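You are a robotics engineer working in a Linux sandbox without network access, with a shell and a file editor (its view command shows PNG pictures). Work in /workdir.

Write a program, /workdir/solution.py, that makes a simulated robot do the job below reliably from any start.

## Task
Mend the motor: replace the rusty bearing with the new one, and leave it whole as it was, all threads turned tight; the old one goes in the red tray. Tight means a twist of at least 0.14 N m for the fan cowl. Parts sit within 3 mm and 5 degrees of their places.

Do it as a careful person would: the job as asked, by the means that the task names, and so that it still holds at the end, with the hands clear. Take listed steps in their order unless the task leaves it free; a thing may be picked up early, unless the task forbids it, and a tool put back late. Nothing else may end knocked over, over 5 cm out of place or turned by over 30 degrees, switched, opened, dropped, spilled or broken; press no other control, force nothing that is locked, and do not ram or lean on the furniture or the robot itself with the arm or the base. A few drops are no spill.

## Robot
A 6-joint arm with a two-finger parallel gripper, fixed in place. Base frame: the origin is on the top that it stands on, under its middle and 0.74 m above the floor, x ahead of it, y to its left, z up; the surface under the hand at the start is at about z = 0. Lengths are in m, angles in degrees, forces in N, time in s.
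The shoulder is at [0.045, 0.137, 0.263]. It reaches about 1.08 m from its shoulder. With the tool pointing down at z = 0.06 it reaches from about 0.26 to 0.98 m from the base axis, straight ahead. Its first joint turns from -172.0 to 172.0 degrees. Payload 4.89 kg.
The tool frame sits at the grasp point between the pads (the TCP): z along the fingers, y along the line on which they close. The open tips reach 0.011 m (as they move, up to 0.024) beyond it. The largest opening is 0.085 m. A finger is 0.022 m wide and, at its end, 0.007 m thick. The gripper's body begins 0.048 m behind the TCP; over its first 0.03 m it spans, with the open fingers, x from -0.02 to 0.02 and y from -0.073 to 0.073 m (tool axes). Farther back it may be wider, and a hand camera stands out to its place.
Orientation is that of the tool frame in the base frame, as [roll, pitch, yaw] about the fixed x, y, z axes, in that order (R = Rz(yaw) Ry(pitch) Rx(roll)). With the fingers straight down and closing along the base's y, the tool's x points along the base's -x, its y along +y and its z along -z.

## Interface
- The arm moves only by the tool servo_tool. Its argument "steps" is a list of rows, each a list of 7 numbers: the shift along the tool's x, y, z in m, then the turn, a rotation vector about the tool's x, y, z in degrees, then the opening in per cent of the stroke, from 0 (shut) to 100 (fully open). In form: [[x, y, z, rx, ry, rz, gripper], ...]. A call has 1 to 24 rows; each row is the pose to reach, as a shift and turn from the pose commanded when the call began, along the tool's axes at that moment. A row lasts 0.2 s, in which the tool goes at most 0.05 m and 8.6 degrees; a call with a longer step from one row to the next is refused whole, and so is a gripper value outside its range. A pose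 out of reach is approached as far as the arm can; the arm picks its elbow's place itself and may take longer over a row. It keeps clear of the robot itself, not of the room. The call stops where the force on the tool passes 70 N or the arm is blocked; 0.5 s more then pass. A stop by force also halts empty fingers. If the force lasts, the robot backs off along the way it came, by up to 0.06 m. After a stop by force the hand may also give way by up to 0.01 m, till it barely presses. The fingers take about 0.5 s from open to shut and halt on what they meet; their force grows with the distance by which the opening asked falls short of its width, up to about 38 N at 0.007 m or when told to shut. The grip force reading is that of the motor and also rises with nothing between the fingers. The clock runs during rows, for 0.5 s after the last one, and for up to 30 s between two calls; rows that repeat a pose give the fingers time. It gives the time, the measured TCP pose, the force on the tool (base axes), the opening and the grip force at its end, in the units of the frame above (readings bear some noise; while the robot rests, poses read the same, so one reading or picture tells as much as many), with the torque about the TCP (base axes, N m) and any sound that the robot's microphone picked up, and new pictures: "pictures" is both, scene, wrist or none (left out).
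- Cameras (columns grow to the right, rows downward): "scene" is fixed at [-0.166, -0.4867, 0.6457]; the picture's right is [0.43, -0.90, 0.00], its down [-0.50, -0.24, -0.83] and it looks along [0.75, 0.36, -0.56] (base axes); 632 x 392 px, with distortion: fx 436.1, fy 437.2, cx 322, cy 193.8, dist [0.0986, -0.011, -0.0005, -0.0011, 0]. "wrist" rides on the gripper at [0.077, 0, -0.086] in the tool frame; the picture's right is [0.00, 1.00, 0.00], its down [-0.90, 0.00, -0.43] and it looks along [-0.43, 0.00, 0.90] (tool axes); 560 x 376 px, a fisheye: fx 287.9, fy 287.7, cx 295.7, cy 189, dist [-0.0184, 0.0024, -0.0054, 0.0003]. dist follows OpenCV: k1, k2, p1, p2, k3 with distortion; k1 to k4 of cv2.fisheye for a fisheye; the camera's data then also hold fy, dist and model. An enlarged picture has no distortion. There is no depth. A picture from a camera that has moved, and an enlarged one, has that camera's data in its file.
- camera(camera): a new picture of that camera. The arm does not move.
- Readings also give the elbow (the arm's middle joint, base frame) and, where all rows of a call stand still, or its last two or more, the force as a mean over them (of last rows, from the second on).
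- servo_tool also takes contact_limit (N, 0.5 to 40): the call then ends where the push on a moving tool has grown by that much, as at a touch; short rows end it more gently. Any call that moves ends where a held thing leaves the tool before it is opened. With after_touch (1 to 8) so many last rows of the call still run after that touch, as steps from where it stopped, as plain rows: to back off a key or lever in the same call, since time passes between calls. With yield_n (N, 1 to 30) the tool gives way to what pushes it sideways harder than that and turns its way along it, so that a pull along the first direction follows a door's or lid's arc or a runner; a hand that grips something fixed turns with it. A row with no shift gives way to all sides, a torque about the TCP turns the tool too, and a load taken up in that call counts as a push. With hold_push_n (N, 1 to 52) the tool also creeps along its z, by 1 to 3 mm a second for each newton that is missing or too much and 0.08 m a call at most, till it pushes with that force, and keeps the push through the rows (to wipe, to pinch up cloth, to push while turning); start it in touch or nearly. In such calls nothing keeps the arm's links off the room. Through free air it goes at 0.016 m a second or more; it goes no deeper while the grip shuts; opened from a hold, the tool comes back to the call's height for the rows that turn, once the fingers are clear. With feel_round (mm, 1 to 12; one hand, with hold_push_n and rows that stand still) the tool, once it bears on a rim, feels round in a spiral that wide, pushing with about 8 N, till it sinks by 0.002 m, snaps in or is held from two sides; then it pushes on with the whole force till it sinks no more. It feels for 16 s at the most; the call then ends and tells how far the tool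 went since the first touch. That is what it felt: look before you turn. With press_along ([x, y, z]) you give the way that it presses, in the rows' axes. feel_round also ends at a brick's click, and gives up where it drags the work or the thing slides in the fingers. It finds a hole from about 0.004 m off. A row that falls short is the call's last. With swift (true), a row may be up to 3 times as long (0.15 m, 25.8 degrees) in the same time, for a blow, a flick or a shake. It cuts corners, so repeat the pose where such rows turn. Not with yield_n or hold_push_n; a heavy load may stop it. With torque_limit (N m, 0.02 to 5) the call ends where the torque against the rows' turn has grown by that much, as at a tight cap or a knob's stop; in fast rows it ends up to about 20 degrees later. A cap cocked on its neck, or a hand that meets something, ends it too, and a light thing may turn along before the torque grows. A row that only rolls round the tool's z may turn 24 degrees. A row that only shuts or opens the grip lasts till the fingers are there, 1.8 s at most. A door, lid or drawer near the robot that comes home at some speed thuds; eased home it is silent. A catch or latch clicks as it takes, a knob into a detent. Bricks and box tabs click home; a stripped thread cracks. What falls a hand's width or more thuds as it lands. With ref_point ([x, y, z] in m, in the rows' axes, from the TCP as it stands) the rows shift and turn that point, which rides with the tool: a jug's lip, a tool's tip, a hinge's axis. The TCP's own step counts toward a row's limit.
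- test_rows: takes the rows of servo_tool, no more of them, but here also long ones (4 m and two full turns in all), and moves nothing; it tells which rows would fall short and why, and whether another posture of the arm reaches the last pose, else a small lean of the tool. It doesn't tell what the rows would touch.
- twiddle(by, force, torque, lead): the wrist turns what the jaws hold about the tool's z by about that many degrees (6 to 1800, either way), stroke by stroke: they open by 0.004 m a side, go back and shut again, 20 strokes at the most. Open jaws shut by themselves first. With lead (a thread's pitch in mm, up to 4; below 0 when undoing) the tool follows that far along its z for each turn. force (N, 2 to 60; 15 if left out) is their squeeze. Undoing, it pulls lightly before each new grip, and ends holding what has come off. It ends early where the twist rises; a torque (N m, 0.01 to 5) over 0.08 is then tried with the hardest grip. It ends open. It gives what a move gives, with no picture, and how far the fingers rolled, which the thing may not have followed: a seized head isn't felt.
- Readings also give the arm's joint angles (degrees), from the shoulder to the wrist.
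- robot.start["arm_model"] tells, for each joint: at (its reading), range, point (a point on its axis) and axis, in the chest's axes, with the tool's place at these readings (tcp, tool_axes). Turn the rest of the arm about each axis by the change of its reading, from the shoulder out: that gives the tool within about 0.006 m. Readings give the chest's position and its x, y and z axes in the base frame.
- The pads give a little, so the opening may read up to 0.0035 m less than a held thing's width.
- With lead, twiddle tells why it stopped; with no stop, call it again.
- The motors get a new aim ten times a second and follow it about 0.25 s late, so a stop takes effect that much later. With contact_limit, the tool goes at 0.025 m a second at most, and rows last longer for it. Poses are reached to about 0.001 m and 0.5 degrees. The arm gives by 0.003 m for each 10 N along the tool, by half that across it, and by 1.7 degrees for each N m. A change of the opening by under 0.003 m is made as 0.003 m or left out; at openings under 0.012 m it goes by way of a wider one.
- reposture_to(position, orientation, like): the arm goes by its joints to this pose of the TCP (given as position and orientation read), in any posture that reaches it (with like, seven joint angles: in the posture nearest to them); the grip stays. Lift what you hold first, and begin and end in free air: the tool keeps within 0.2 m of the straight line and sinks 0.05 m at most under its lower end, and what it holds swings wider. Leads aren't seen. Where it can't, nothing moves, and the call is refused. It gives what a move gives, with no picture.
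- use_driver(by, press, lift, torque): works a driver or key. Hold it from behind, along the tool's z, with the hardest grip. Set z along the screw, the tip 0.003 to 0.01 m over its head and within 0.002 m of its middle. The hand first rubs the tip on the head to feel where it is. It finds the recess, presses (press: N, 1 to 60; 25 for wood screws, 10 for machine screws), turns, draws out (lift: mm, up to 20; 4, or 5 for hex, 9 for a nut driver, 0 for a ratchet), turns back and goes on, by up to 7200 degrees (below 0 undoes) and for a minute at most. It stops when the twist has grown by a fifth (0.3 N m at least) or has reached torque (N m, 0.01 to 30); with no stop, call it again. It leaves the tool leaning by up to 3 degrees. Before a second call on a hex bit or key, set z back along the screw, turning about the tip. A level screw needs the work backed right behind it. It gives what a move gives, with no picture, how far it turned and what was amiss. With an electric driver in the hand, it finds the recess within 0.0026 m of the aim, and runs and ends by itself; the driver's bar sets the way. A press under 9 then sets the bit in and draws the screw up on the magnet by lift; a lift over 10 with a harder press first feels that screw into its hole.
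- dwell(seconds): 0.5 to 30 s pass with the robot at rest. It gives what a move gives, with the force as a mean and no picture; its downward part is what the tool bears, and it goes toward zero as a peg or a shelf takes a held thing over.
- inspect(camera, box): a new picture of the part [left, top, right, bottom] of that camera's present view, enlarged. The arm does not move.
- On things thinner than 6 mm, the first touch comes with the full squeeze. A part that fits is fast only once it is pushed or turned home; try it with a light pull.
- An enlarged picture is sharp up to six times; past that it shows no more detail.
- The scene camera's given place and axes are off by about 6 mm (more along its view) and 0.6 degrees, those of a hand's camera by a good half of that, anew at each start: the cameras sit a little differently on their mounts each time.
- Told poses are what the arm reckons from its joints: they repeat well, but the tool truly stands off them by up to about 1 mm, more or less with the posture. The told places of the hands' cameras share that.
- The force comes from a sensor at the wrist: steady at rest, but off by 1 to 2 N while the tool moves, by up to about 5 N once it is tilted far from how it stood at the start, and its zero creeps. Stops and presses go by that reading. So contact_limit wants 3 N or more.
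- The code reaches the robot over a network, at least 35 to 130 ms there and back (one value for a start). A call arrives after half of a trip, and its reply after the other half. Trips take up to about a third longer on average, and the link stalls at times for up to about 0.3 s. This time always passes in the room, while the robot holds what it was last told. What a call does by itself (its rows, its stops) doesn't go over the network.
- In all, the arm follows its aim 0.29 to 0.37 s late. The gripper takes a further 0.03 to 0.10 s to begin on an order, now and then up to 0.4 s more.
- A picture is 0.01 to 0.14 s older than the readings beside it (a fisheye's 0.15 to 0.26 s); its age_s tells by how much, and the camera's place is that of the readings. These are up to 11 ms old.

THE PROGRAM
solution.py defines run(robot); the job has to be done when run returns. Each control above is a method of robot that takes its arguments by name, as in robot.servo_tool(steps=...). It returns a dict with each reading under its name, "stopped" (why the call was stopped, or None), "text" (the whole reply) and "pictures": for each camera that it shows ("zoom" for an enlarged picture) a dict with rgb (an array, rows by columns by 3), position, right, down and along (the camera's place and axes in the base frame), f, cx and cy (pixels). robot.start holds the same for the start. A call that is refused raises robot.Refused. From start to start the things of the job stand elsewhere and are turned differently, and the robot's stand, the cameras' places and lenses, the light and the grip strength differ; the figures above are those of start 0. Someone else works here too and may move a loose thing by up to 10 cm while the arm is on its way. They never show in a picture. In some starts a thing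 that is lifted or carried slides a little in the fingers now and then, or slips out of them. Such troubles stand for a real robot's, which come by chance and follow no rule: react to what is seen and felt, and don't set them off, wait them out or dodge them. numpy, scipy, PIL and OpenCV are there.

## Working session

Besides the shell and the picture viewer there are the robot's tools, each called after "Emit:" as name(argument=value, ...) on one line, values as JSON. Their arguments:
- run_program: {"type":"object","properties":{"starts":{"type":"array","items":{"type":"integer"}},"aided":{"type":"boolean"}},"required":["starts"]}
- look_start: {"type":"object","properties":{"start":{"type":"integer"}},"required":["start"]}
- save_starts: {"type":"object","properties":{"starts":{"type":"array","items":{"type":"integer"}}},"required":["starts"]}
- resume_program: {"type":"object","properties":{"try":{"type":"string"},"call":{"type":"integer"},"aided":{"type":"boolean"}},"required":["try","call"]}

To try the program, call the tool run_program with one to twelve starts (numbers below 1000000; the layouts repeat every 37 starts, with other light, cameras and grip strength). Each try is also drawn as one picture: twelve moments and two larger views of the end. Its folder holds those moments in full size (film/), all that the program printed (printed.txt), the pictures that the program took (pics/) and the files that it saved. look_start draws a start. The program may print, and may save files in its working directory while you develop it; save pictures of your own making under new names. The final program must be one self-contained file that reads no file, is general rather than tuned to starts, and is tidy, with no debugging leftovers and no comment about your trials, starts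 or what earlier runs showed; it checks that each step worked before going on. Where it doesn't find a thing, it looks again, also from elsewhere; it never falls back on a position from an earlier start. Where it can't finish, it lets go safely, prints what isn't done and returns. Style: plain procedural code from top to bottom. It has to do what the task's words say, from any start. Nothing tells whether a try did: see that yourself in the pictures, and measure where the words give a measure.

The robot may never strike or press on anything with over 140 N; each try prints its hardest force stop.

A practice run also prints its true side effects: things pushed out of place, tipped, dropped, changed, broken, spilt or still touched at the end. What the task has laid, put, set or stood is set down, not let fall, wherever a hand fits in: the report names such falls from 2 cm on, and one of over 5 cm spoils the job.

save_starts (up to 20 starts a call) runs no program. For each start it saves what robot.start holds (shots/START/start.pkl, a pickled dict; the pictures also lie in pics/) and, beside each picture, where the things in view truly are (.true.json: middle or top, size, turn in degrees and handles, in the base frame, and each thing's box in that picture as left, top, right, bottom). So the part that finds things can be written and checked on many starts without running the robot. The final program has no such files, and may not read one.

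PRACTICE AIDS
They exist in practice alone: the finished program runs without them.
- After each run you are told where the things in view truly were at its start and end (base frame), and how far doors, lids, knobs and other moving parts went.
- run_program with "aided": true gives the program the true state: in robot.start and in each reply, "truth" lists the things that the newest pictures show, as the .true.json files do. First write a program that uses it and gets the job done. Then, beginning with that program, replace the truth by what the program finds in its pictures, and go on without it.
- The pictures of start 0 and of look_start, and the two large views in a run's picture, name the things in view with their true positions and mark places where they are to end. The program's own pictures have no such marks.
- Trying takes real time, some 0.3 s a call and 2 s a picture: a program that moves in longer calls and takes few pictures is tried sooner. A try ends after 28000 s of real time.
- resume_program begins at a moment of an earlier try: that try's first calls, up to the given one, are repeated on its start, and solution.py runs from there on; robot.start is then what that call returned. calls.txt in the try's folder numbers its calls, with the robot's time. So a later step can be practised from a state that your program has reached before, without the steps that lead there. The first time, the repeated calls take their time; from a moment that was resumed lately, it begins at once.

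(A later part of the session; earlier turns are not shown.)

Emit:
run_program(starts=[37,38,39,40,41,42,43,44,45,46,47,48], aided=true)

```text
start 37: the program ran to its end; ended at 709 s after 318 calls; force stops 0; side effects: none; picture: runs/016_start37/film.png
truly, at the start (base frame, m): new bearing middle [0.768, -0.273, 0.009], turned -32.0 degrees; motor fan middle [0.55, -0.165, 0.129], turned 0.0 degrees; fan cowl middle [0.55, -0.165, 0.116], turned 0.0 degrees; red tray top [0.31, -0.19, 0.004], turned 0.0 degrees; red tray middle [0.31, -0.19, 0.015], turned 0.0 degrees
truly, at the end (base frame, m): motor fan middle [0.55, -0.165, 0.129], turned 0.0 degrees; fan cowl middle [0.55, -0.165, 0.116], turned 4.0 degrees; rusty bearing middle [0.309, -0.188, 0.009], turned -12.0 degrees; red tray top [0.31, -0.19, 0.004], turned 0.0 degrees; leaflet middle [0.619, 0.054, 0.133], turned -2.0 degrees; red tray middle [0.31, -0.19, 0.015], turned 0.0 degrees; white spares tray middle [0.768, -0.272, 0.007], turned -32.0 degrees
new bearing: it slipped out of the fingers
end shield: it is no longer where it was
The motor is mended and the rusty bearing lies in the red tray.

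start 38: the program ran to its end; ended at 633 s after 299 calls; force stops 0; side effects: none; picture: runs/016_start38/film.png
truly, at the start (base frame, m): new bearing middle [0.737, -0.341, 0.009], turned -7.0 degrees; motor fan middle [0.55, -0.215, 0.129], turned 0.0 degrees; fan cowl middle [0.55, -0.215, 0.116], turned 0.0 degrees; red tray top [0.31, -0.24, 0.004], turned 0.0 degrees; leaflet middle [0.54, -0.027, 0.133], turned -5.0 degrees
truly, at the end (base frame, m): motor fan middle [0.55, -0.215, 0.129], turned -3.0 degrees; fan cowl middle [0.55, -0.215, 0.116], turned 3.0 degrees; rusty bearing middle [0.312, -0.239, 0.009], turned -14.0 degrees; red tray top [0.31, -0.24, 0.004], turned 0.0 degrees; leaflet middle [0.54, -0.027, 0.133], turned -5.0 degrees; white spares tray middle [0.737, -0.341, 0.007], turned -7.0 degrees; red tray middle [0.31, -0.24, 0.015], turned 0.0 degrees
new bearing: it slipped out of the fingers
The motor is mended and the rusty bearing lies in the red tray.

start 39: the program ran to its end; ended at 647 s after 300 calls; force stops 0; side effects: none; picture: runs/016_start39/film.png
truly, at the start (base frame, m): new bearing middle [0.613, -0.275, 0.009], turned 21.0 degrees; motor fan middle [0.55, -0.115, 0.129], turned 0.0 degrees; fan cowl middle [0.55, -0.115, 0.116], turned 0.0 degrees; red tray top [0.31, -0.14, 0.004], turned 0.0 degrees; leaflet middle [0.499, 0.119, 0.133], turned 10.0 degrees
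truly, at the end (base frame, m): motor fan middle [0.55, -0.115, 0.129], turned -2.0 degrees; fan cowl middle [0.55, -0.115, 0.116], turned 5.0 degrees; rusty bearing middle [0.31, -0.145, 0.009], turned -3.0 degrees; red tray top [0.311, -0.14, 0.004], turned 0.0 degrees; leaflet middle [0.499, 0.119, 0.133], turned 10.0 degrees; white spares tray middle [0.614, -0.275, 0.007], turned 21.0 degrees; red tray middle [0.311, -0.14, 0.015], turned 0.0 degrees
fan cowl: it is no longer where it was
The motor is mended and the rusty bearing lies in the red tray.

start 40: the program ran to its end; ended at 682 s after 307 calls; force stops 0; side effects: none; picture: runs/016_start40/film.png
truly, at the start (base frame, m): new bearing middle [0.564, -0.345, 0.009], turned -28.0 degrees; motor fan middle [0.45, -0.215, 0.129], turned 0.0 degrees; fan cowl middle [0.45, -0.215, 0.116], turned 0.0 degrees; red tray top [0.21, -0.24, 0.004], turned 0.0 degrees; leaflet middle [0.409, 0.007, 0.133], turned 4.0 degrees
truly, at the end (base frame, m): motor fan middle [0.45, -0.215, 0.129], turned 0.0 degrees; fan cowl middle [0.45, -0.215, 0.116], turned 3.0 degrees; rusty bearing middle [0.206, -0.248, 0.009], turned 24.0 degrees; red tray top [0.209, -0.247, 0.004], turned -3.0 degrees; leaflet middle [0.488, -0.041, 0.133], turned 12.0 degrees; white spares tray middle [0.564, -0.345, 0.007], turned -28.0 degrees; red tray middle [0.209, -0.247, 0.015], turned -3.0 degrees
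fan cowl: it sits askew in the fingers
The motor is mended and the rusty bearing lies in the red tray.

start 41: the program ran to its end; ended at 706 s after 311 calls; force stops 0; side effects: none; picture: runs/016_start41/film.png
truly, at the start (base frame, m): new bearing middle [0.328, -0.384, 0.008], turned 111.0 degrees; motor fan middle [0.265, -0.6, 0.129], turned 90.0 degrees; fan cowl middle [0.265, -0.6, 0.116], turned 90.0 degrees; red tray top [0.29, -0.84, 0.004], turned 90.0 degrees; white spares tray middle [0.328, -0.384, 0.007], turned 111.0 degrees
truly, at the end (base frame, m): motor fan middle [0.265, -0.6, 0.129], turned 89.0 degrees; fan cowl middle [0.265, -0.6, 0.116], turned -91.0 degrees; rusty bearing middle [0.289, -0.841, 0.008], turned 90.0 degrees; red tray top [0.29, -0.84, 0.004], turned 90.0 degrees; leaflet middle [-0.045, -0.597, 0.133], turned 87.0 degrees; white spares tray middle [0.328, -0.384, 0.007], turned 111.0 degrees; red tray middle [0.29, -0.84, 0.015], turned 90.0 degrees
fan: it slipped out of the fingers
The motor is mended and the rusty bearing lies in the red tray.

start 42: the program ran to its end; ended at 664 s after 281 calls; force stops 0; side effects: none; picture: runs/016_start42/film.png
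truly, at the start (base frame, m): new bearing middle [0.725, -0.275, 0.009], turned 36.0 degrees; motor fan middle [0.5, -0.215, 0.129], turned 0.0 degrees; fan cowl middle [0.5, -0.215, 0.116], turned 0.0 degrees; red tray top [0.26, -0.24, 0.004], turned 0.0 degrees
truly, at the end (base frame, m): motor fan middle [0.5, -0.215, 0.129], turned 0.0 degrees; fan cowl middle [0.5, -0.215, 0.116], turned -1.0 degrees; rusty bearing middle [0.258, -0.241, 0.009], turned -22.0 degrees; red tray top [0.26, -0.24, 0.004], turned 0.0 degrees; leaflet middle [0.463, 0.033, 0.133], turned -3.0 degrees; white spares tray middle [0.725, -0.275, 0.007], turned 36.0 degrees; red tray middle [0.26, -0.24, 0.015], turned 0.0 degrees
The motor is mended and the rusty bearing lies in the red tray.

start 43: the program ran to its end; ended at 618 s after 282 calls; force stops 0; side effects: none; picture: runs/016_start43/film.png
truly, at the start (base frame, m): new bearing middle [0.407, -0.625, 0.009], turned -58.0 degrees; motor fan middle [0.343, -0.435, 0.129], turned -45.0 degrees; fan cowl middle [0.343, -0.435, 0.116], turned -45.0 degrees; red tray top [0.156, -0.283, 0.004], turned -45.0 degrees; white spares tray middle [0.407, -0.625, 0.007], turned -58.0 degrees; red tray middle [0.156, -0.283, 0.015], turned -45.0 degrees
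truly, at the end (base frame, m): motor fan middle [0.343, -0.435, 0.129], turned -45.0 degrees; fan cowl middle [0.343, -0.435, 0.116], turned -42.0 degrees; rusty bearing middle [0.156, -0.281, 0.009], turned -45.0 degrees; red tray top [0.156, -0.283, 0.004], turned -45.0 degrees; leaflet middle [0.537, -0.25, 0.133], turned -46.0 degrees; white spares tray middle [0.407, -0.625, 0.007], turned -58.0 degrees; red tray middle [0.156, -0.283, 0.015], turned -45.0 degrees
The motor is mended and the rusty bearing lies in the red tray.

start 44: the program ran to its end; ended at 672 s after 285 calls; force stops 0; side effects: none; picture: runs/016_start44/film.png
truly, at the start (base frame, m): new bearing middle [0.268, -0.371, 0.008], turned 73.0 degrees; motor fan middle [0.165, -0.6, 0.129], turned 90.0 degrees; fan cowl middle [0.165, -0.6, 0.116], turned 90.0 degrees; red tray top [0.19, -0.84, 0.004], turned 90.0 degrees; leaflet middle [-0.068, -0.476, 0.133], turned 73.0 degrees
truly, at the end (base frame, m): motor fan middle [0.165, -0.6, 0.129], turned 90.0 degrees; fan cowl middle [0.165, -0.6, 0.116], turned -89.0 degrees; rusty bearing middle [0.189, -0.84, 0.008], turned 90.0 degrees; red tray top [0.19, -0.84, 0.004], turned 90.0 degrees; leaflet middle [-0.068, -0.476, 0.133], turned 73.0 degrees; red tray middle [0.19, -0.84, 0.015], turned 90.0 degrees; white spares tray middle [0.268, -0.371, 0.007], turned 73.0 degrees
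The motor is mended and the rusty bearing lies in the red tray.

start 45: the program ran to its end; ended at 350 s after 164 calls; force stops 0; side effects: none; picture: runs/016_start45/film.png
truly, at the start (base frame, m): new bearing middle [0.616, -0.207, 0.009], turned -9.0 degrees; motor fan middle [0.45, -0.215, 0.129], turned 0.0 degrees; fan cowl middle [0.45, -0.215, 0.116], turned 0.0 degrees; red tray top [0.21, -0.24, 0.004], turned 0.0 degrees; leaflet middle [0.465, 0.039, 0.133], turned -3.0 degrees
truly, at the end (base frame, m): new bearing middle [0.616, -0.207, 0.009], turned -9.0 degrees; rear end shield middle [0.631, -0.402, 0.012], turned 173.0 degrees; motor fan middle [0.438, -0.443, 0.007], turned -10.0 degrees; fan cowl middle [0.342, -0.395, 0.028], turned -18.0 degrees; rusty bearing middle [0.45, -0.215, 0.111], turned 0.0 degrees; red tray top [0.21, -0.24, 0.004], turned 0.0 degrees; white spares tray middle [0.616, -0.207, 0.007], turned -9.0 degrees
end shield: it slipped out of the fingers
end shield: it slipped out of the fingers
end shield: it is not between the fingers
end shield: it is not between the fingers
end shield: it is not between the fingers
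Stopped: end shield: it is not between the fingers. Not done: park the end shield, scrap the rusty bearing, refit the new bearing, refit the end shield, refit the fan, refit the fan cowl

start 46: the program ran to its end; ended at 657 s after 294 calls; force stops 0; side effects: none; picture: runs/016_start46/film.png
truly, at the start (base frame, m): new bearing middle [0.77, -0.136, 0.009], turned -22.0 degrees; motor fan middle [0.6, -0.165, 0.129], turned 0.0 degrees; fan cowl middle [0.6, -0.165, 0.116], turned 0.0 degrees; red tray top [0.36, -0.19, 0.004], turned 0.0 degrees; leaflet middle [0.534, 0.099, 0.133], turned -4.0 degrees
truly, at the end (base frame, m): motor fan middle [0.6, -0.165, 0.129], turned 0.0 degrees; fan cowl middle [0.6, -0.165, 0.116], turned 2.0 degrees; rusty bearing middle [0.36, -0.188, 0.009], turned -1.0 degrees; red tray top [0.36, -0.19, 0.004], turned 0.0 degrees; leaflet middle [0.534, 0.099, 0.133], turned -4.0 degrees; white spares tray middle [0.77, -0.136, 0.007], turned -22.0 degrees; red tray middle [0.36, -0.19, 0.015], turned 0.0 degrees
end shield: it slipped out of the fingers
The motor is mended and the rusty bearing lies in the red tray.

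start 47: the program ran to its end; ended at 638 s after 280 calls; force stops 0; side effects: none; picture: runs/016_start47/film.png
truly, at the start (base frame, m): new bearing middle [0.773, -0.119, 0.009], turned 12.0 degrees; motor fan middle [0.6, -0.165, 0.129], turned 0.0 degrees; fan cowl middle [0.6, -0.165, 0.116], turned 0.0 degrees; red tray top [0.36, -0.19, 0.004], turned 0.0 degrees; leaflet middle [0.535, 0.067, 0.133], turned 2.0 degrees
truly, at the end (base frame, m): motor fan middle [0.6, -0.165, 0.129], turned 0.0 degrees; fan cowl middle [0.6, -0.165, 0.116], turned -1.0 degrees; rusty bearing middle [0.361, -0.192, 0.009], turned -1.0 degrees; red tray top [0.36, -0.19, 0.004], turned 0.0 degrees; leaflet middle [0.535, 0.067, 0.133], turned 2.0 degrees; white spares tray middle [0.773, -0.119, 0.007], turned 12.0 degrees; red tray middle [0.36, -0.19, 0.015], turned 0.0 degrees
The motor is mended and the rusty bearing lies in the red tray.

start 48: the program ran to its end; ended at 704 s after 297 calls; force stops 0; side effects: none; picture: runs/016_start48/film.png
truly, at the start (base frame, m): new bearing middle [0.396, -0.328, 0.009], turned -166.0 degrees; motor fan middle [0.55, -0.285, 0.129], turned -180.0 degrees; fan cowl middle [0.55, -0.285, 0.116], turned -180.0 degrees; red tray top [0.79, -0.26, 0.004], turned -180.0 degrees; white spares tray middle [0.396, -0.328, 0.007], turned -166.0 degrees; leaflet middle [0.577, -0.519, 0.133], turned 179.0 degrees
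truly, at the end (base frame, m): motor fan middle [0.55, -0.285, 0.129], turned 180.0 degrees; fan cowl middle [0.55, -0.285, 0.116], turned 1.0 degrees; rusty bearing middle [0.789, -0.262, 0.009], turned 180.0 degrees; red tray top [0.79, -0.26, 0.004], turned 180.0 degrees; leaflet middle [0.577, -0.519, 0.133], turned 179.0 degrees; white spares tray middle [0.396, -0.327, 0.007], turned -166.0 degrees; red tray middle [0.79, -0.26, 0.015], turned 180.0 degrees
end shield: it is not between the fingers
The motor is mended and the rusty bearing lies in the red tray.
```

```bash
cd /workdir; cat runs/016_start45/log.txt | cut -c1-250 | sed -n '/^7[4-9] /,$p' | head -150
```

```text
74 take>grasp>lower t=199.8 p=[0.4499, -0.2146, 0.1179] o=[-179.8, -0.1, -81.7] F=[-0.8, -0.1, -0.1] Mz=0.02 w=0.0752 j6=-144.7 
75 grasp>look_at>close_up inspect
      face end shield [ 0.4501 -0.2147  0.1188] share 0.85 tilt 0.9 OK
76 take>grasp>open_to t=201.3 p=[0.45, -0.2147, 0.1183] o=[-179.8, -0.1, -81.7] F=[-0.9, 0.1, 0.3] Mz=0.02 w=0.05 j6=-144.7 
77 take>pull_off t=202.8 p=[0.45, -0.2147, 0.1183] o=[-179.8, -0.1, -81.7] F=[-0.5, -1.3, -9.1] Mz=0.01 w=0.05 j6=-144.7 
78 take>pull_off t=204.2 p=[0.45, -0.2147, 0.1184] o=[-179.8, -0.1, -81.7] F=[1.2, -2.3, -17.7] Mz=0.01 w=0.05 j6=-144.7 
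79 take>pull_off t=205.6 p=[0.45, -0.2148, 0.1274] o=[-179.8, -0.1, -81.7] F=[-0.5, -0.5, -1.5] Mz=0.0 w=0.05 j6=-144.7 heard: pop
      true rear end shield [0.45, -0.215, 0.117] tilt 0
80 take>rise t=208.6 p=[0.4499, -0.2147, 0.1766] o=[-179.8, -0.1, -81.7] F=[-0.6, 0.2, -0.9] Mz=-0.02 w=0.05 j6=-144.7 
      true rear end shield [0.45, -0.215, 0.166] tilt 0
81 take>rise t=210.0 p=[0.4498, -0.2145, 0.2098] o=[-179.8, -0.1, -81.7] F=[0.1, -0.1, -1.7] Mz=-0.01 w=0.05 j6=-144.7 
      true rear end shield [0.45, -0.215, 0.199] tilt 0
82 free_spot>go_over>rise t=211.3 p=[0.4498, -0.2145, 0.23] o=[-179.8, -0.1, -81.7] F=[-0.7, 0.7, -1.7] Mz=-0.03 w=0.05 j6=-144.7 
      true rear end shield [0.45, -0.215, 0.22] tilt 0
83 park>free_spot>go_over t=213.5 p=[0.4823, -0.4425, 0.2298] o=[179.9, -0.2, -88.8] F=[-0.5, 0.3, -1.3] Mz=0.0 w=0.05 j6=-150.1 
      true rear end shield [0.482, -0.443, 0.219] tilt 1
84 park>free_spot>wrist_picture camera
85 park>set_down>go_over t=215.2 p=[0.5701, -0.4059, 0.2301] o=[179.9, 0.1, -82.1] F=[-1.0, 0.0, -0.9] Mz=0.0 w=0.05 j6=-148.3 
      true rear end shield [0.57, -0.406, 0.22] tilt 0
86 park>set_down>go_over t=220.4 p=[0.5702, -0.4061, 0.1116] o=[179.8, 0.1, -82.1] F=[-0.5, -0.1, 0.5] Mz=0.01 w=0.0 j6=-148.2 heard: thud | stopped in row 13: the held thing left the tool; the commanded pose is now the measured one
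      true rear end shield [0.582, -0.406, 0.012] tilt 0
PRINT end shield: it slipped out of the fingers
87 relax t=221.6 p=[0.5703, -0.4061, 0.1116] o=[179.8, 0.1, -82.1] F=[-0.5, -0.3, 0.5] Mz=0.01 w=0.0 j6=-148.2 
88 relax>open_to t=223.0 p=[0.5703, -0.4061, 0.1116] o=[179.8, 0.1, -82.1] F=[-0.5, 0.1, 0.4] Mz=0.02 w=0.0148 j6=-148.2 
89 relax>rise t=226.0 p=[0.5706, -0.406, 0.2095] o=[179.8, 0.1, -82.1] F=[-1.0, -0.1, -0.5] Mz=-0.01 w=0.0148 j6=-148.2 
90 take>open_to t=227.7 p=[0.5706, -0.4059, 0.2095] o=[179.8, 0.1, -82.1] F=[-0.5, 0.1, -0.4] Mz=0.0 w=0.0851 j6=-148.2 
91 look_on_motor>go_over>rise t=228.9 p=[0.5706, -0.4059, 0.2095] o=[179.8, 0.1, -82.1] F=[-0.9, 0.0, -0.7] Mz=-0.01 w=0.0851 j6=-148.2 
92 take>look_on_motor>go_over t=231.1 p=[0.4506, -0.2149, 0.2095] o=[179.8, 0.1, -82.1] F=[-0.6, -0.2, -1.0] Mz=-0.01 w=0.0851 j6=-144.1 
93 take>look_on_motor>go_over t=232.9 p=[0.451, -0.2148, 0.1899] o=[179.8, 0.1, -82.1] F=[-1.1, -0.2, 0.4] Mz=0.01 w=0.0851 j6=-144.1 
94 look_on_motor>look_at>close_up inspect
      face end shield [ 0.4518 -0.2237  0.1306] share 0.44 tilt None NONE
95 viewpoints>go_over>rise t=234.5 p=[0.4507, -0.2145, 0.2305] o=[179.9, 0.0, -82.1] F=[-1.5, -0.1, -0.8] Mz=-0.01 w=0.0851 j6=-144.1 
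96 search_bench>viewpoints>go_over t=236.7 p=[0.5701, -0.4065, 0.2303] o=[179.9, 0.0, -82.1] F=[-0.2, 0.7, -0.4] Mz=-0.01 w=0.0851 j6=-148.3 
97 search_bench>look_around>wrist_picture camera
98 look_around>look_at>close_up inspect
      face end shield [ 0.5819 -0.4046  0.0192] share 0.99 tilt 0.9 OK
99 take>go_over t=238.3 p=[0.5824, -0.4043, 0.23] o=[179.9, 0.0, -82.1] F=[-0.7, 0.3, -0.4] Mz=0.02 w=0.0851 j6=-147.3 
100 take>go_over t=245.4 p=[0.5821, -0.4043, 0.0797] o=[179.9, -0.1, -82.1] F=[-0.3, -1.0, -0.2] Mz=0.02 w=0.0851 j6=-147.3 
101 take>look_at>close_up inspect
      face end shield [ 0.5818 -0.4051  0.0217] share 0.97 tilt 1.1 OK
102 take>grasp>open_to t=247.0 p=[0.582, -0.4043, 0.0797] o=[179.9, -0.1, -82.1] F=[-0.5, -0.7, -0.2] Mz=0.02 w=0.0752 j6=-147.3 
103 take>grasp>go_over t=248.2 p=[0.582, -0.4043, 0.0797] o=[179.9, -0.1, -82.1] F=[-0.3, -1.0, -0.2] Mz=0.01 w=0.0752 j6=-147.3 
104 take>grasp>go_over t=249.4 p=[0.5823, -0.4047, 0.0774] o=[179.9, -0.1, -82.1] F=[-0.1, 0.5, -0.3] Mz=0.02 w=0.0752 j6=-147.4 
105 take>grasp>lower t=253.2 p=[0.5822, -0.4047, 0.0224] o=[179.9, -0.1, -82.1] F=[-0.1, 0.6, 0.0] Mz=0.03 w=0.0752 j6=-147.4 
106 grasp>look_at>close_up inspect
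      face end shield [ 0.5815 -0.4051  0.0224] share 0.94 tilt 0.6 OK
107 take>grasp>open_to t=254.7 p=[0.5823, -0.4048, 0.0226] o=[179.9, -0.1, -82.1] F=[-0.3, 0.6, 3.3] Mz=0.0 w=0.0496 j6=-147.3 
108 take>rise t=257.8 p=[0.5822, -0.405, 0.21] o=[179.9, 0.0, -82.1] F=[-0.7, 0.4, -1.7] Mz=0.0 w=0.0496 j6=-147.3 
      true rear end shield [0.582, -0.406, 0.199] tilt 0
109 free_spot>go_over>rise t=259.0 p=[0.5823, -0.4046, 0.2299] o=[179.9, 0.0, -82.1] F=[0.0, 0.1, -1.4] Mz=-0.01 w=0.0496 j6=-147.3 
      true rear end shield [0.582, -0.406, 0.218] tilt 0
110 park>free_spot>go_over t=260.6 p=[0.4815, -0.4426, 0.2298] o=[179.9, 0.1, -89.2] F=[-0.3, 0.6, -0.4] Mz=0.0 w=0.0496 j6=-149.9 
      true rear end shield [0.481, -0.443, 0.218] tilt 0
111 park>free_spot>wrist_picture camera
112 park>set_down>go_over t=262.2 p=[0.5783, -0.4025, 0.2298] o=[-179.9, 0.0, -82.1] F=[-0.6, 0.3, -0.4] Mz=-0.01 w=0.0213 j6=-147.6 heard: thud | stopped in row 5: the held thing left the tool; the commanded pose is now the measured one
      true rear end shield [0.634, -0.401, 0.017] tilt 165
PRINT end shield: it slipped out of the fingers
113 relax t=263.4 p=[0.578, -0.4028, 0.23] o=[-179.8, 0.0, -82.1] F=[-1.0, 0.5, -0.5] Mz=0.0 w=0.0 j6=-147.6 
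      true rear end shield [0.631, -0.402, 0.012] tilt 180
114 relax>open_to t=264.9 p=[0.578, -0.4028, 0.23] o=[-179.8, 0.0, -82.1] F=[-0.7, 0.2, -0.1] Mz=0.0 w=0.0148 j6=-147.6 
115 take>open_to t=266.7 p=[0.578, -0.4027, 0.23] o=[-179.8, 0.0, -82.1] F=[-0.3, 0.3, -0.4] Mz=-0.01 w=0.0851 j6=-147.6 
116 viewpoints>go_over>rise t=267.9 p=[0.578, -0.4027, 0.23] o=[-179.8, 0.0, -82.1] F=[-0.8, 0.5, -0.6] Mz=0.0 w=0.0851 j6=-147.6 
117 search_bench>viewpoints>go_over t=269.1 p=[0.578, -0.4028, 0.23] o=[-179.8, 0.0, -82.1] F=[-0.9, 0.7, -0.4] Mz=-0.01 w=0.0851 j6=-147.6 
118 search_bench>look_around>wrist_picture camera
119 look_around>look_at>close_up inspect
      face end shield [ 0.6257 -0.413   0.0482] share 0.72 tilt 16.0 OK
120 take>go_over t=271.0 p=[0.6258, -0.4122, 0.2294] o=[-179.8, 0.0, -82.1] F=[-1.2, -0.2, -0.8] Mz=0.01 w=0.0851 j6=-145.1 
121 take>go_over t=276.9 p=[0.6259, -0.4131, 0.1082] o=[-179.8, 0.0, -82.1] F=[0.0, -0.1, 0.0] Mz=0.03 w=0.0851 j6=-145.1 
122 take>look_at>close_up inspect
      face end shield [ 0.6327 -0.4152  0.0339] share 0.7 tilt 0.8 OK
123 take>grasp>open_to t=278.4 p=[0.6259, -0.4131, 0.1082] o=[-179.8, 0.0, -82.1] F=[-0.1, -0.4, -0.3] Mz=0.02 w=0.0752 j6=-145.1 
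124 take>grasp>go_over t=279.7 p=[0.6322, -0.4147, 0.1082] o=[-179.8, 0.0, -82.1] F=[-0.7, -0.5, -0.7] Mz=0.02 w=0.0752 j6=-144.8 
125 take>grasp>go_over t=280.9 p=[0.6323, -0.4147, 0.1062] o=[-179.8, 0.0, -82.1] F=[-0.4, 0.6, -0.6] Mz=0.0 w=0.0752 j6=-144.8 
126 take>grasp>lower t=285.5 p=[0.6329, -0.4151, 0.0344] o=[-179.8, 0.0, -82.1] F=[0.0, 0.1, -0.8] Mz=0.02 w=0.0752 j6=-144.8 
127 grasp>look_at>close_up inspect
      face end shield [ 0.6357 -0.4096  0.0339] share 0.49 tilt None NONE
PRINT end shield: it is not between the fingers
128 relax t=286.8 p=[0.6329, -0.4151, 0.0345] o=[-179.8, 0.0, -82.1] F=[-0.3, 0.0, -0.7] Mz=0.02 w=0.0752 j6=-144.8 
129 relax>open_to t=288.2 p=[0.6329, -0.4151, 0.0345] o=[-179.8, 0.0, -82.1] F=[-0.2, -0.3, -1.0] Mz=0.01 w=0.0851 j6=-144.8 
130 relax>rise t=292.9 p=[0.6329, -0.4151, 0.2098] o=[-179.8, 0.0, -82.1] F=[-0.4, 0.3, -1.6] Mz=-0.01 w=0.0851 j6=-144.8 
131 take>open_to t=294.1 p=[0.6329, -0.4151, 0.2098] o=[-179.8, 0.0, -82.1] F=[-0.6, -0.2, -1.5] Mz=-0.01 w=0.0851 j6=-144.8 
132 viewpoints>go_over>rise t=295.3 p=[0.6331, -0.415, 0.2299] o=[-179.8, 0.0, -82.1] F=[-0.1, 0.1, -0.9] Mz=-0.01 w=0.0851 j6=-144.8 
133 search_bench>viewpoints>go_over t=296.5 p=[0.626, -0.4127, 0.2297] o=[-179.8, 0.0, -82.1] F=[0.4, 0.5, -0.8] Mz=-0.01 w=0.0851 j6=-145.1 
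134 search_bench>look_around>wrist_picture camera
135 look_around>look_at>close_up inspect
      face end shield [ 0.6326 -0.4134  0.0449] share 0.67 tilt 14.5 OK
136 take>go_over t=298.2 p=[0.6323, -0.4129, 0.2297] o=[-179.8, 0.0, -82.1] F=[-1.1, -0.2, -0.9] Mz=-0.02 w=0.0851 j6=-144.7 
137 take>go_over t=304.2 p=[0.633, -0.4127, 0.1051] o=[-179.8, 0.0, -82.1] F=[-0.5, -0.1, -0.2] Mz=0.02 w=0.0851 j6=-144.7 
138 take>look_at>close_up inspect
      face end shield [ 0.6338 -0.415   0.033 ] share 0.72 tilt 0.7 OK
139 take>grasp>open_to t=305.7 p=[0.633, -0.4127, 0.1051] o=[-179.8, 0.0, -82.1] F=[-0.3, 0.1, -0.3] Mz=0.01 w=0.0752 j6=-144.7 
140 take>grasp>go_over t=306.9 p=[0.6335, -0.4152, 0.1051] o=[-179.8, 0.0, -82.1] F=[-0.3, 0.2, -0.9] Mz=0.0 w=0.0752 j6=-144.8 
141 take>grasp>go_over t=308.1 p=[0.6336, -0.4151, 0.1032] o=[-179.8, 0.0, -82.1] F=[-0.8, 0.3, -0.8] Mz=0.02 w=0.0752 j6=-144.8 
142 take>grasp>lower t=312.8 p=[0.634, -0.4153, 0.0334] o=[-179.8, 0.0, -82.1] F=[-0.9, 0.6, -0.6] Mz=0.01 w=0.0752 j6=-144.8 
143 grasp>look_at>close_up inspect
      face end shield [ 0.6356 -0.412   0.0361] share 0.49 tilt None NONE
PRINT end shield: it is not between the fingers
144 relax t=314.1 p=[0.634, -0.4153, 0.0334] o=[-179.8, 0.0, -82.1] F=[-0.8, 0.2, -1.0] Mz=0.0 w=0.0752 j6=-144.8 
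145 relax>open_to t=315.5 p=[0.634, -0.4153, 0.0334] o=[-179.8, 0.0, -82.1] F=[-0.7, 0.3, -0.6] Mz=0.01 w=0.0851 j6=-144.8 
146 relax>rise t=320.1 p=[0.6339, -0.4151, 0.2096] o=[-179.8, 0.0, -82.1] F=[0.4, 0.0, -1.2] Mz=-0.01 w=0.0851 j6=-144.8 
147 take>open_to t=321.3 p=[0.634, -0.4151, 0.2096] o=[-179.8, 0.0, -82.1] F=[0.7, -0.1, -1.0] Mz=0.0 w=0.0851 j6=-144.8 
148 viewpoints>go_over>rise t=322.6 p=[0.6337, -0.4147, 0.2302] o=[-179.8, 0.0, -82.1] F=[-1.0, -0.1, -1.0] Mz=-0.02 w=0.0851 j6=-144.8 
149 search_bench>viewpoints>go_over t=323.8 p=[0.6325, -0.4133, 0.2301] o=[-179.8, 0.0, -82.1] F=[-0.4, -0.3, -0.6] Mz=0.0 w=0.0851 j6=-144.8 
150 search_bench>look_around>wrist_picture camera
151 look_around>look_at>close_up inspect
      face end shield [ 0.6335 -0.4133  0.0439] share 0.65 tilt 14.0 OK
152 take>go_over t=325.4 p=[0.6338, -0.4134, 0.23] o=[-179.8, 0.0, -82.1] F=[-1.1, 0.2, -0.7] Mz=0.0 w=0.0851 j6=-144.7 
153 take>go_over t=331.5 p=[0.6339, -0.4128, 0.1042] o=[-179.8, 0.0, -82.1] F=[-0.1, -0.4, -0.8] Mz=0.02 w=0.0851 j6=-144.7 
154 take>look_at>close_up inspect
      face end shield [ 0.6336 -0.4147  0.0323] share 0.69 tilt 1.0 OK
155 take>grasp>open_to t=333.0 p=[0.6339, -0.4128, 0.1042] o=[-179.8, 0.0, -82.1] F=[-0.3, -0.5, -0.5] Mz=0.02 w=0.0752 j6=-144.7 
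156 take>grasp>go_over t=334.3 p=[0.634, -0.4143, 0.1043] o=[-179.8, 0.0, -82.1] F=[-0.5, 0.6, -0.3] Mz=-0.01 w=0.0752 j6=-144.7 
157 take>grasp>go_over t=335.5 p=[0.6337, -0.4145, 0.1023] o=[-179.8, 0.0, -82.1] F=[-0.6, -0.3, -0.2] Mz=0.02 w=0.0752 j6=-144.7 
158 take>grasp>lower t=340.1 p=[0.6339, -0.4151, 0.0329] o=[-179.8, 0.0, -82.1] F=[0.3, 0.7, 0.1] Mz=0.02 w=0.0752 j6=-144.8 
159 grasp>look_at>close_up inspect
      face end shield [ 0.6358 -0.4072  0.0307] share 0.51 tilt None NONE
PRINT end shield: it is not between the fingers
160 relax t=341.4 p=[0.6339, -0.4151, 0.0329] o=[-179.8, 0.0, -82.1] F=[-0.1, 0.5, 0.1] Mz=0.02 w=0.0752 j6=-144.8 
161 relax>open_to t=342.8 p=[0.6339, -0.4151, 0.033] o=[-179.8, 0.0, -82.1] F=[0.4, 0.7, 0.3] Mz=0.01 w=0.0851 j6=-144.8 
162 relax>rise t=347.5 p=[0.634, -0.4148, 0.2102] o=[-179.8, 0.0, -82.1] F=[-0.4, 0.1, -1.3] Mz=-0.02 w=0.0851 j6=-144.8 
163 let_go_safely>relax t=348.7 p=[0.634, -0.4148, 0.2102] o=[-179.8, 0.0, -82.1] F=[-0.6, -0.2, -1.1] Mz=-0.02 w=0.0851 j6=-144.8 
164 let_go_safely>relax>open_to t=349.9 p=[0.634, -0.4148, 0.2102] o=[-179.8, 0.0, -82.1] F=[-0.3, 0.0, -1.4] Mz=-0.02 w=0.0851 j6=-144.8 
PRINT Stopped: end shield: it is not between the fingers. Not done: park the end shield, scrap the rusty bearing, refit the new bearing, refit the end shield, refit the fan, refit the fan cowl
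motor [ 0.45018378 -0.2148826 ] err [ 0.00406643 -0.00108997 -0.01042795]
```

View /workdir/runs/016_start45/film.png

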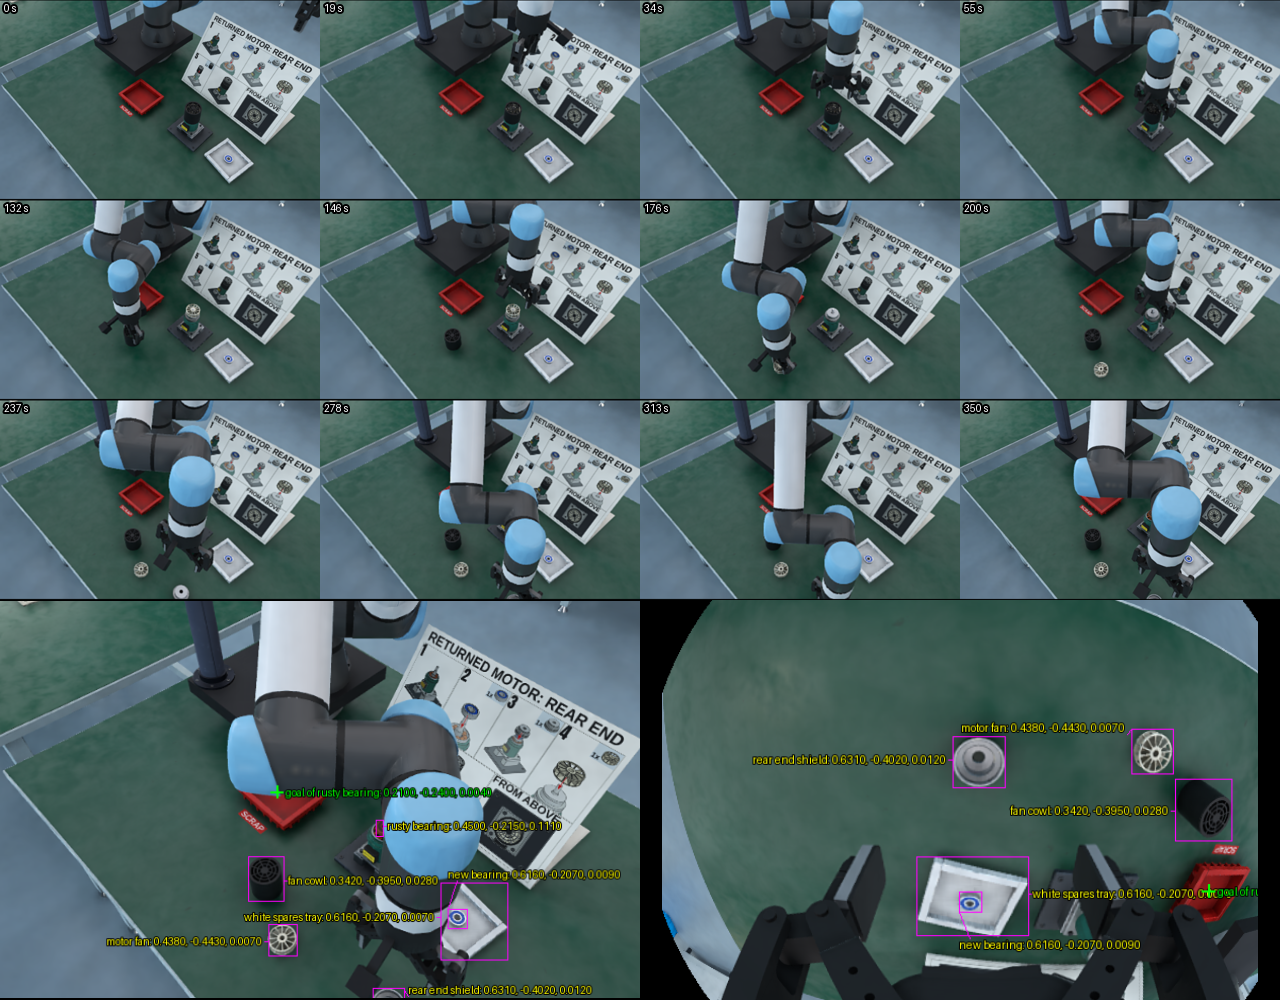

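```bash
cd /workdir; for s in 37 38 39 40 41 46 48; do echo "=== $s"; grep -n -B7 -A3 "^PRINT [a-z]" runs/016_start$s/log.txt | cut -c1-250 | sed 's/^[0-9]*[-:]//'; done
```

```text
=== 37
137 grasp>look_at>close_up inspect
      face new bearing [ 0.7677 -0.2735  0.0131] share 0.96 tilt 0.2 OK
138 take>grasp>open_to t=327.2 p=[0.7679, -0.2736, 0.0282] o=[179.7, 0.0, -80.7] F=[0.0, -1.2, 0.8] Mz=-0.03 w=0.03 j6=-130.5 
139 take>rise t=330.3 p=[0.7679, -0.2735, 0.2098] o=[179.7, 0.0, -80.7] F=[0.5, -0.8, -1.0] Mz=-0.04 w=0.03 j6=-130.5 
      true new bearing [0.768, -0.272, 0.19] tilt 0
140 refit>put_on_shaft>go_over t=332.3 p=[0.552, -0.167, 0.2098] o=[-179.8, -0.2, -80.8] F=[0.0, -0.4, -0.3] Mz=-0.04 w=0.0 j6=-133.0 heard: thud | stopped in row 8: the held thing left the tool; the commanded pose is now the measured one
      true new bearing [0.621, -0.202, 0.016] tilt 57
PRINT new bearing: it slipped out of the fingers
141 relax t=333.6 p=[0.5521, -0.1668, 0.2099] o=[-179.8, -0.1, -80.8] F=[0.2, -0.6, 0.0] Mz=-0.04 w=0.0 j6=-132.9 
      true new bearing [0.648, -0.196, 0.005] tilt 180
142 relax>open_to t=335.1 p=[0.5521, -0.1668, 0.2098] o=[-179.8, -0.1, -80.8] F=[0.3, -1.0, -0.1] Mz=-0.04 w=0.0148 j6=-132.9 
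-
199 look_around>look_at>close_up inspect
      face end shield [ 0.6467 -0.3512  0.0182] share 1.0 tilt 0.5 OK
200 take>go_over t=443.6 p=[0.6472, -0.3511, 0.2299] o=[179.9, 0.0, -80.8] F=[0.0, -0.8, 0.0] Mz=-0.03 w=0.0851 j6=-141.4 
201 take>go_over t=450.8 p=[0.6466, -0.3514, 0.0783] o=[179.9, 0.0, -80.8] F=[0.1, -0.6, 0.2] Mz=-0.04 w=0.0851 j6=-141.4 
      true rear end shield [0.643, -0.282, 0.012] tilt 0
202 take>look_at>close_up inspect
      face end shield [ 0.6426 -0.3416  0.0126] share 0.17 tilt None NONE
PRINT end shield: it is no longer where it was
203 relax t=452.3 p=[0.6466, -0.3514, 0.0784] o=[179.9, 0.0, -80.8] F=[0.0, -0.5, 0.0] Mz=-0.03 w=0.0851 j6=-141.4 
204 relax>open_to t=453.6 p=[0.6466, -0.3514, 0.0784] o=[179.9, 0.0, -80.8] F=[0.1, -0.7, 0.1] Mz=-0.02 w=0.0851 j6=-141.4 
205 relax>rise t=457.6 p=[0.6465, -0.3513, 0.2102] o=[179.9, 0.0, -80.8] F=[0.1, -0.6, -0.1] Mz=-0.05 w=0.0851 j6=-141.4 
=== 38
134 take>grasp>go_over t=305.5 p=[0.7372, -0.3399, 0.0714] o=[180.0, -0.1, -84.7] F=[-0.2, 0.4, 0.3] Mz=0.03 w=0.0557 j6=-132.1 
135 take>grasp>lower t=308.7 p=[0.7373, -0.3402, 0.0295] o=[180.0, -0.1, -84.7] F=[-0.2, 0.2, -1.0] Mz=0.03 w=0.0557 j6=-132.1 
136 grasp>look_at>close_up inspect
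      face new bearing [ 0.7365 -0.3405  0.0132] share 0.95 tilt 0.2 OK
137 take>grasp>open_to t=310.1 p=[0.7373, -0.3402, 0.0295] o=[180.0, -0.2, -84.7] F=[0.0, 0.5, -1.1] Mz=0.02 w=0.0301 j6=-132.1 
138 take>rise t=311.6 p=[0.7374, -0.3404, 0.1011] o=[-180.0, 0.1, -84.7] F=[0.7, 0.2, -1.2] Mz=0.0 w=0.0 j6=-132.2 stopped in row 5: the held thing left the tool; the commanded pose is now the measured one
      true new bearing [0.732, -0.34, 0.009] tilt 0
PRINT new bearing: it slipped out of the fingers
139 relax t=312.8 p=[0.7374, -0.3404, 0.101] o=[-180.0, 0.0, -84.7] F=[0.4, 0.3, -1.2] Mz=0.02 w=0.0 j6=-132.2 
140 relax>open_to t=314.2 p=[0.7374, -0.3404, 0.1009] o=[-180.0, 0.0, -84.7] F=[0.2, 0.4, -1.3] Mz=0.01 w=0.0147 j6=-132.2 
141 relax>rise t=317.4 p=[0.737, -0.34, 0.2103] o=[-180.0, 0.0, -84.7] F=[0.3, 0.4, -0.1] Mz=0.0 w=0.0147 j6=-132.2 
=== 39
258 look_around>look_at>close_up inspect
      face fan cowl [ 0.4373 -0.313   0.0544] share 0.91 tilt 0.4 OK
259 take>go_over t=521.4 p=[0.4377, -0.3133, 0.2304] o=[179.7, -0.3, -85.2] F=[0.1, -0.2, -0.1] Mz=-0.02 w=0.0851 j6=-150.1 
260 take>go_over t=527.1 p=[0.4368, -0.314, 0.1149] o=[179.7, -0.3, -85.2] F=[-0.1, -0.7, 0.3] Mz=-0.01 w=0.0851 j6=-150.3 
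      true fan cowl [0.435, -0.372, 0.028] tilt 0
261 take>look_at>close_up inspect
      face fan cowl [ 0.4296 -0.324   0.0506] share 0.4 tilt None NONE
PRINT fan cowl: it is no longer where it was
262 relax t=528.6 p=[0.4364, -0.3149, 0.1146] o=[179.7, -0.3, -85.2] F=[0.1, -0.5, 0.2] Mz=-0.01 w=0.0851 j6=-150.4 
263 relax>open_to t=529.9 p=[0.4365, -0.3149, 0.1146] o=[179.7, -0.3, -85.2] F=[-0.5, -0.3, 0.2] Mz=-0.02 w=0.0851 j6=-150.4 
264 relax>rise t=533.0 p=[0.4367, -0.3146, 0.2104] o=[179.7, -0.3, -85.2] F=[0.9, -0.2, 0.1] Mz=-0.02 w=0.0851 j6=-150.3 
=== 40
      true fan cowl [0.325, -0.384, 0.045] tilt 0
266 park>set_down>lower t=560.5 p=[0.325, -0.384, 0.0528] o=[179.9, 0.0, -102.1] F=[-0.4, -0.8, 0.4] Mz=0.01 w=0.0561 j6=-150.0 stopped in row 11: the force on the tool changed by as much as was asked; the commanded pose now lies on the row's lin
      true fan cowl [0.325, -0.384, 0.028] tilt 0
267 park>set_down>open_to t=562.0 p=[0.325, -0.384, 0.0528] o=[179.9, 0.0, -102.1] F=[-0.6, -0.8, 0.0] Mz=0.03 w=0.0717 j6=-150.0 
268 park>set_down>rise t=563.9 p=[0.3248, -0.3836, 0.1161] o=[179.9, 0.0, -102.1] F=[-0.8, -0.3, -0.3] Mz=-0.01 w=0.0717 j6=-150.0 
269 park>look_at>close_up inspect
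      face fan cowl [ 0.3246 -0.3838  0.0552] share 0.93 tilt 0.2 OK
PRINT fan cowl: it sits askew in the fingers
270 relax t=565.3 p=[0.3248, -0.3835, 0.116] o=[179.9, 0.0, -102.1] F=[-0.7, -0.5, -0.1] Mz=-0.01 w=0.0717 j6=-150.0 
271 relax>open_to t=566.8 p=[0.3248, -0.3835, 0.116] o=[179.9, 0.0, -102.1] F=[-0.9, -0.3, 0.1] Mz=-0.01 w=0.0852 j6=-150.0 
272 relax>rise t=569.8 p=[0.3251, -0.3838, 0.2103] o=[179.9, 0.0, -102.1] F=[-0.8, 0.0, -0.8] Mz=0.0 w=0.0852 j6=-149.9 
=== 41
60 park>free_spot>go_over t=186.5 p=[0.4933, -0.5698, 0.2299] o=[-179.9, 0.2, 7.3] F=[-1.2, -0.8, -0.2] Mz=-0.01 w=0.0456 j6=109.2 
      true motor fan [0.494, -0.57, 0.215] tilt 0
61 park>free_spot>wrist_picture camera
62 park>set_down>go_over t=188.4 p=[0.4449, -0.482, 0.2297] o=[-179.9, 0.2, 7.3] F=[-0.8, -0.3, -0.2] Mz=0.0 w=0.0456 j6=108.8 
      true motor fan [0.446, -0.482, 0.215] tilt 0
63 park>set_down>go_over t=193.1 p=[0.4452, -0.4824, 0.1276] o=[-179.8, 0.2, 7.3] F=[-0.8, -0.3, 0.5] Mz=0.01 w=0.0 j6=108.8 heard: thud | stopped in row 11: the held thing left the tool; the commanded pose is now the measured one
      true motor fan [0.445, -0.483, 0.01] tilt 2
PRINT fan: it slipped out of the fingers
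64 relax t=194.4 p=[0.4452, -0.4824, 0.1274] o=[-179.9, 0.2, 7.3] F=[-0.9, -0.5, 0.6] Mz=0.0 w=0.0 j6=108.8 
      true motor fan [0.446, -0.482, 0.007] tilt 0
65 relax>open_to t=196.0 p=[0.4452, -0.4824, 0.1274] o=[-179.9, 0.2, 7.3] F=[-0.7, -0.2, 0.8] Mz=0.0 w=0.0148 j6=108.8 
=== 46
76 take>grasp>open_to t=212.3 p=[0.6005, -0.1652, 0.1183] o=[180.0, 0.0, -83.5] F=[-0.1, 0.0, 0.8] Mz=0.03 w=0.0496 j6=-127.2 
77 take>pull_off t=213.8 p=[0.6005, -0.1652, 0.1183] o=[180.0, 0.0, -83.5] F=[1.2, -0.5, -8.2] Mz=0.04 w=0.0496 j6=-127.2 
78 take>pull_off t=215.4 p=[0.6005, -0.1652, 0.1183] o=[180.0, 0.0, -83.5] F=[2.7, -1.3, -16.1] Mz=0.03 w=0.0496 j6=-127.2 
79 take>pull_off t=216.9 p=[0.6004, -0.1652, 0.1273] o=[180.0, 0.0, -83.5] F=[0.4, 0.1, -0.1] Mz=0.01 w=0.0496 j6=-127.2 heard: pop
      true rear end shield [0.6, -0.165, 0.117] tilt 0
80 take>rise t=218.4 p=[0.6002, -0.1649, 0.1496] o=[-179.8, -0.1, -83.5] F=[1.5, -0.2, 0.0] Mz=0.04 w=0.0078 j6=-127.2 stopped in row 6: the held thing left the tool; the commanded pose is now the measured one
      true rear end shield [0.6, -0.165, 0.109] tilt 0
PRINT end shield: it slipped out of the fingers
81 relax t=219.7 p=[0.6002, -0.1649, 0.1496] o=[-179.9, -0.1, -83.5] F=[-0.3, 0.0, 0.1] Mz=-0.11 w=0.0078 j6=-127.2 
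82 relax>open_to t=221.2 p=[0.6002, -0.1649, 0.1495] o=[-179.9, -0.1, -83.5] F=[0.3, 0.0, 0.0] Mz=0.0 w=0.0226 j6=-127.2 
83 relax>rise t=223.8 p=[0.6003, -0.1648, 0.2099] o=[-179.9, -0.1, -83.5] F=[0.3, 0.2, 0.0] Mz=0.01 w=0.0226 j6=-127.2 
=== 48
179 take>grasp>open_to t=429.5 p=[0.5127, -0.0651, 0.0789] o=[-179.9, 0.1, 96.2] F=[0.3, 0.7, 0.2] Mz=-0.02 w=0.0748 j6=58.7 
180 take>grasp>go_over t=430.9 p=[0.5127, -0.0651, 0.079] o=[-179.9, 0.1, 96.2] F=[0.4, 0.3, 0.4] Mz=-0.02 w=0.0748 j6=58.7 
181 take>grasp>go_over t=432.3 p=[0.5137, -0.0644, 0.0771] o=[-179.9, 0.1, 96.2] F=[0.0, 0.7, 0.2] Mz=-0.04 w=0.0748 j6=58.8 
182 take>grasp>lower t=436.4 p=[0.5133, -0.0648, 0.0221] o=[-179.9, 0.1, 96.2] F=[0.4, 0.2, -0.1] Mz=-0.01 w=0.0748 j6=58.7 
      true rear end shield [0.515, 0.007, 0.012] tilt 0
183 grasp>look_at>close_up inspect
      face end shield [ 0.5204 -0.054   0.0222] share 0.04 tilt None NONE
PRINT end shield: it is not between the fingers
184 relax t=438.0 p=[0.5133, -0.0647, 0.0221] o=[-179.9, 0.1, 96.2] F=[0.5, 0.5, -0.2] Mz=-0.01 w=0.0748 j6=58.7 
185 relax>open_to t=439.6 p=[0.5133, -0.0647, 0.0221] o=[-179.9, 0.1, 96.2] F=[0.6, 0.5, -0.1] Mz=-0.01 w=0.0848 j6=58.7 
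186 relax>rise t=444.6 p=[0.513, -0.0651, 0.21] o=[-179.9, 0.1, 96.2] F=[0.1, 0.3, -0.5] Mz=-0.03 w=0.0848 j6=58.7 
```

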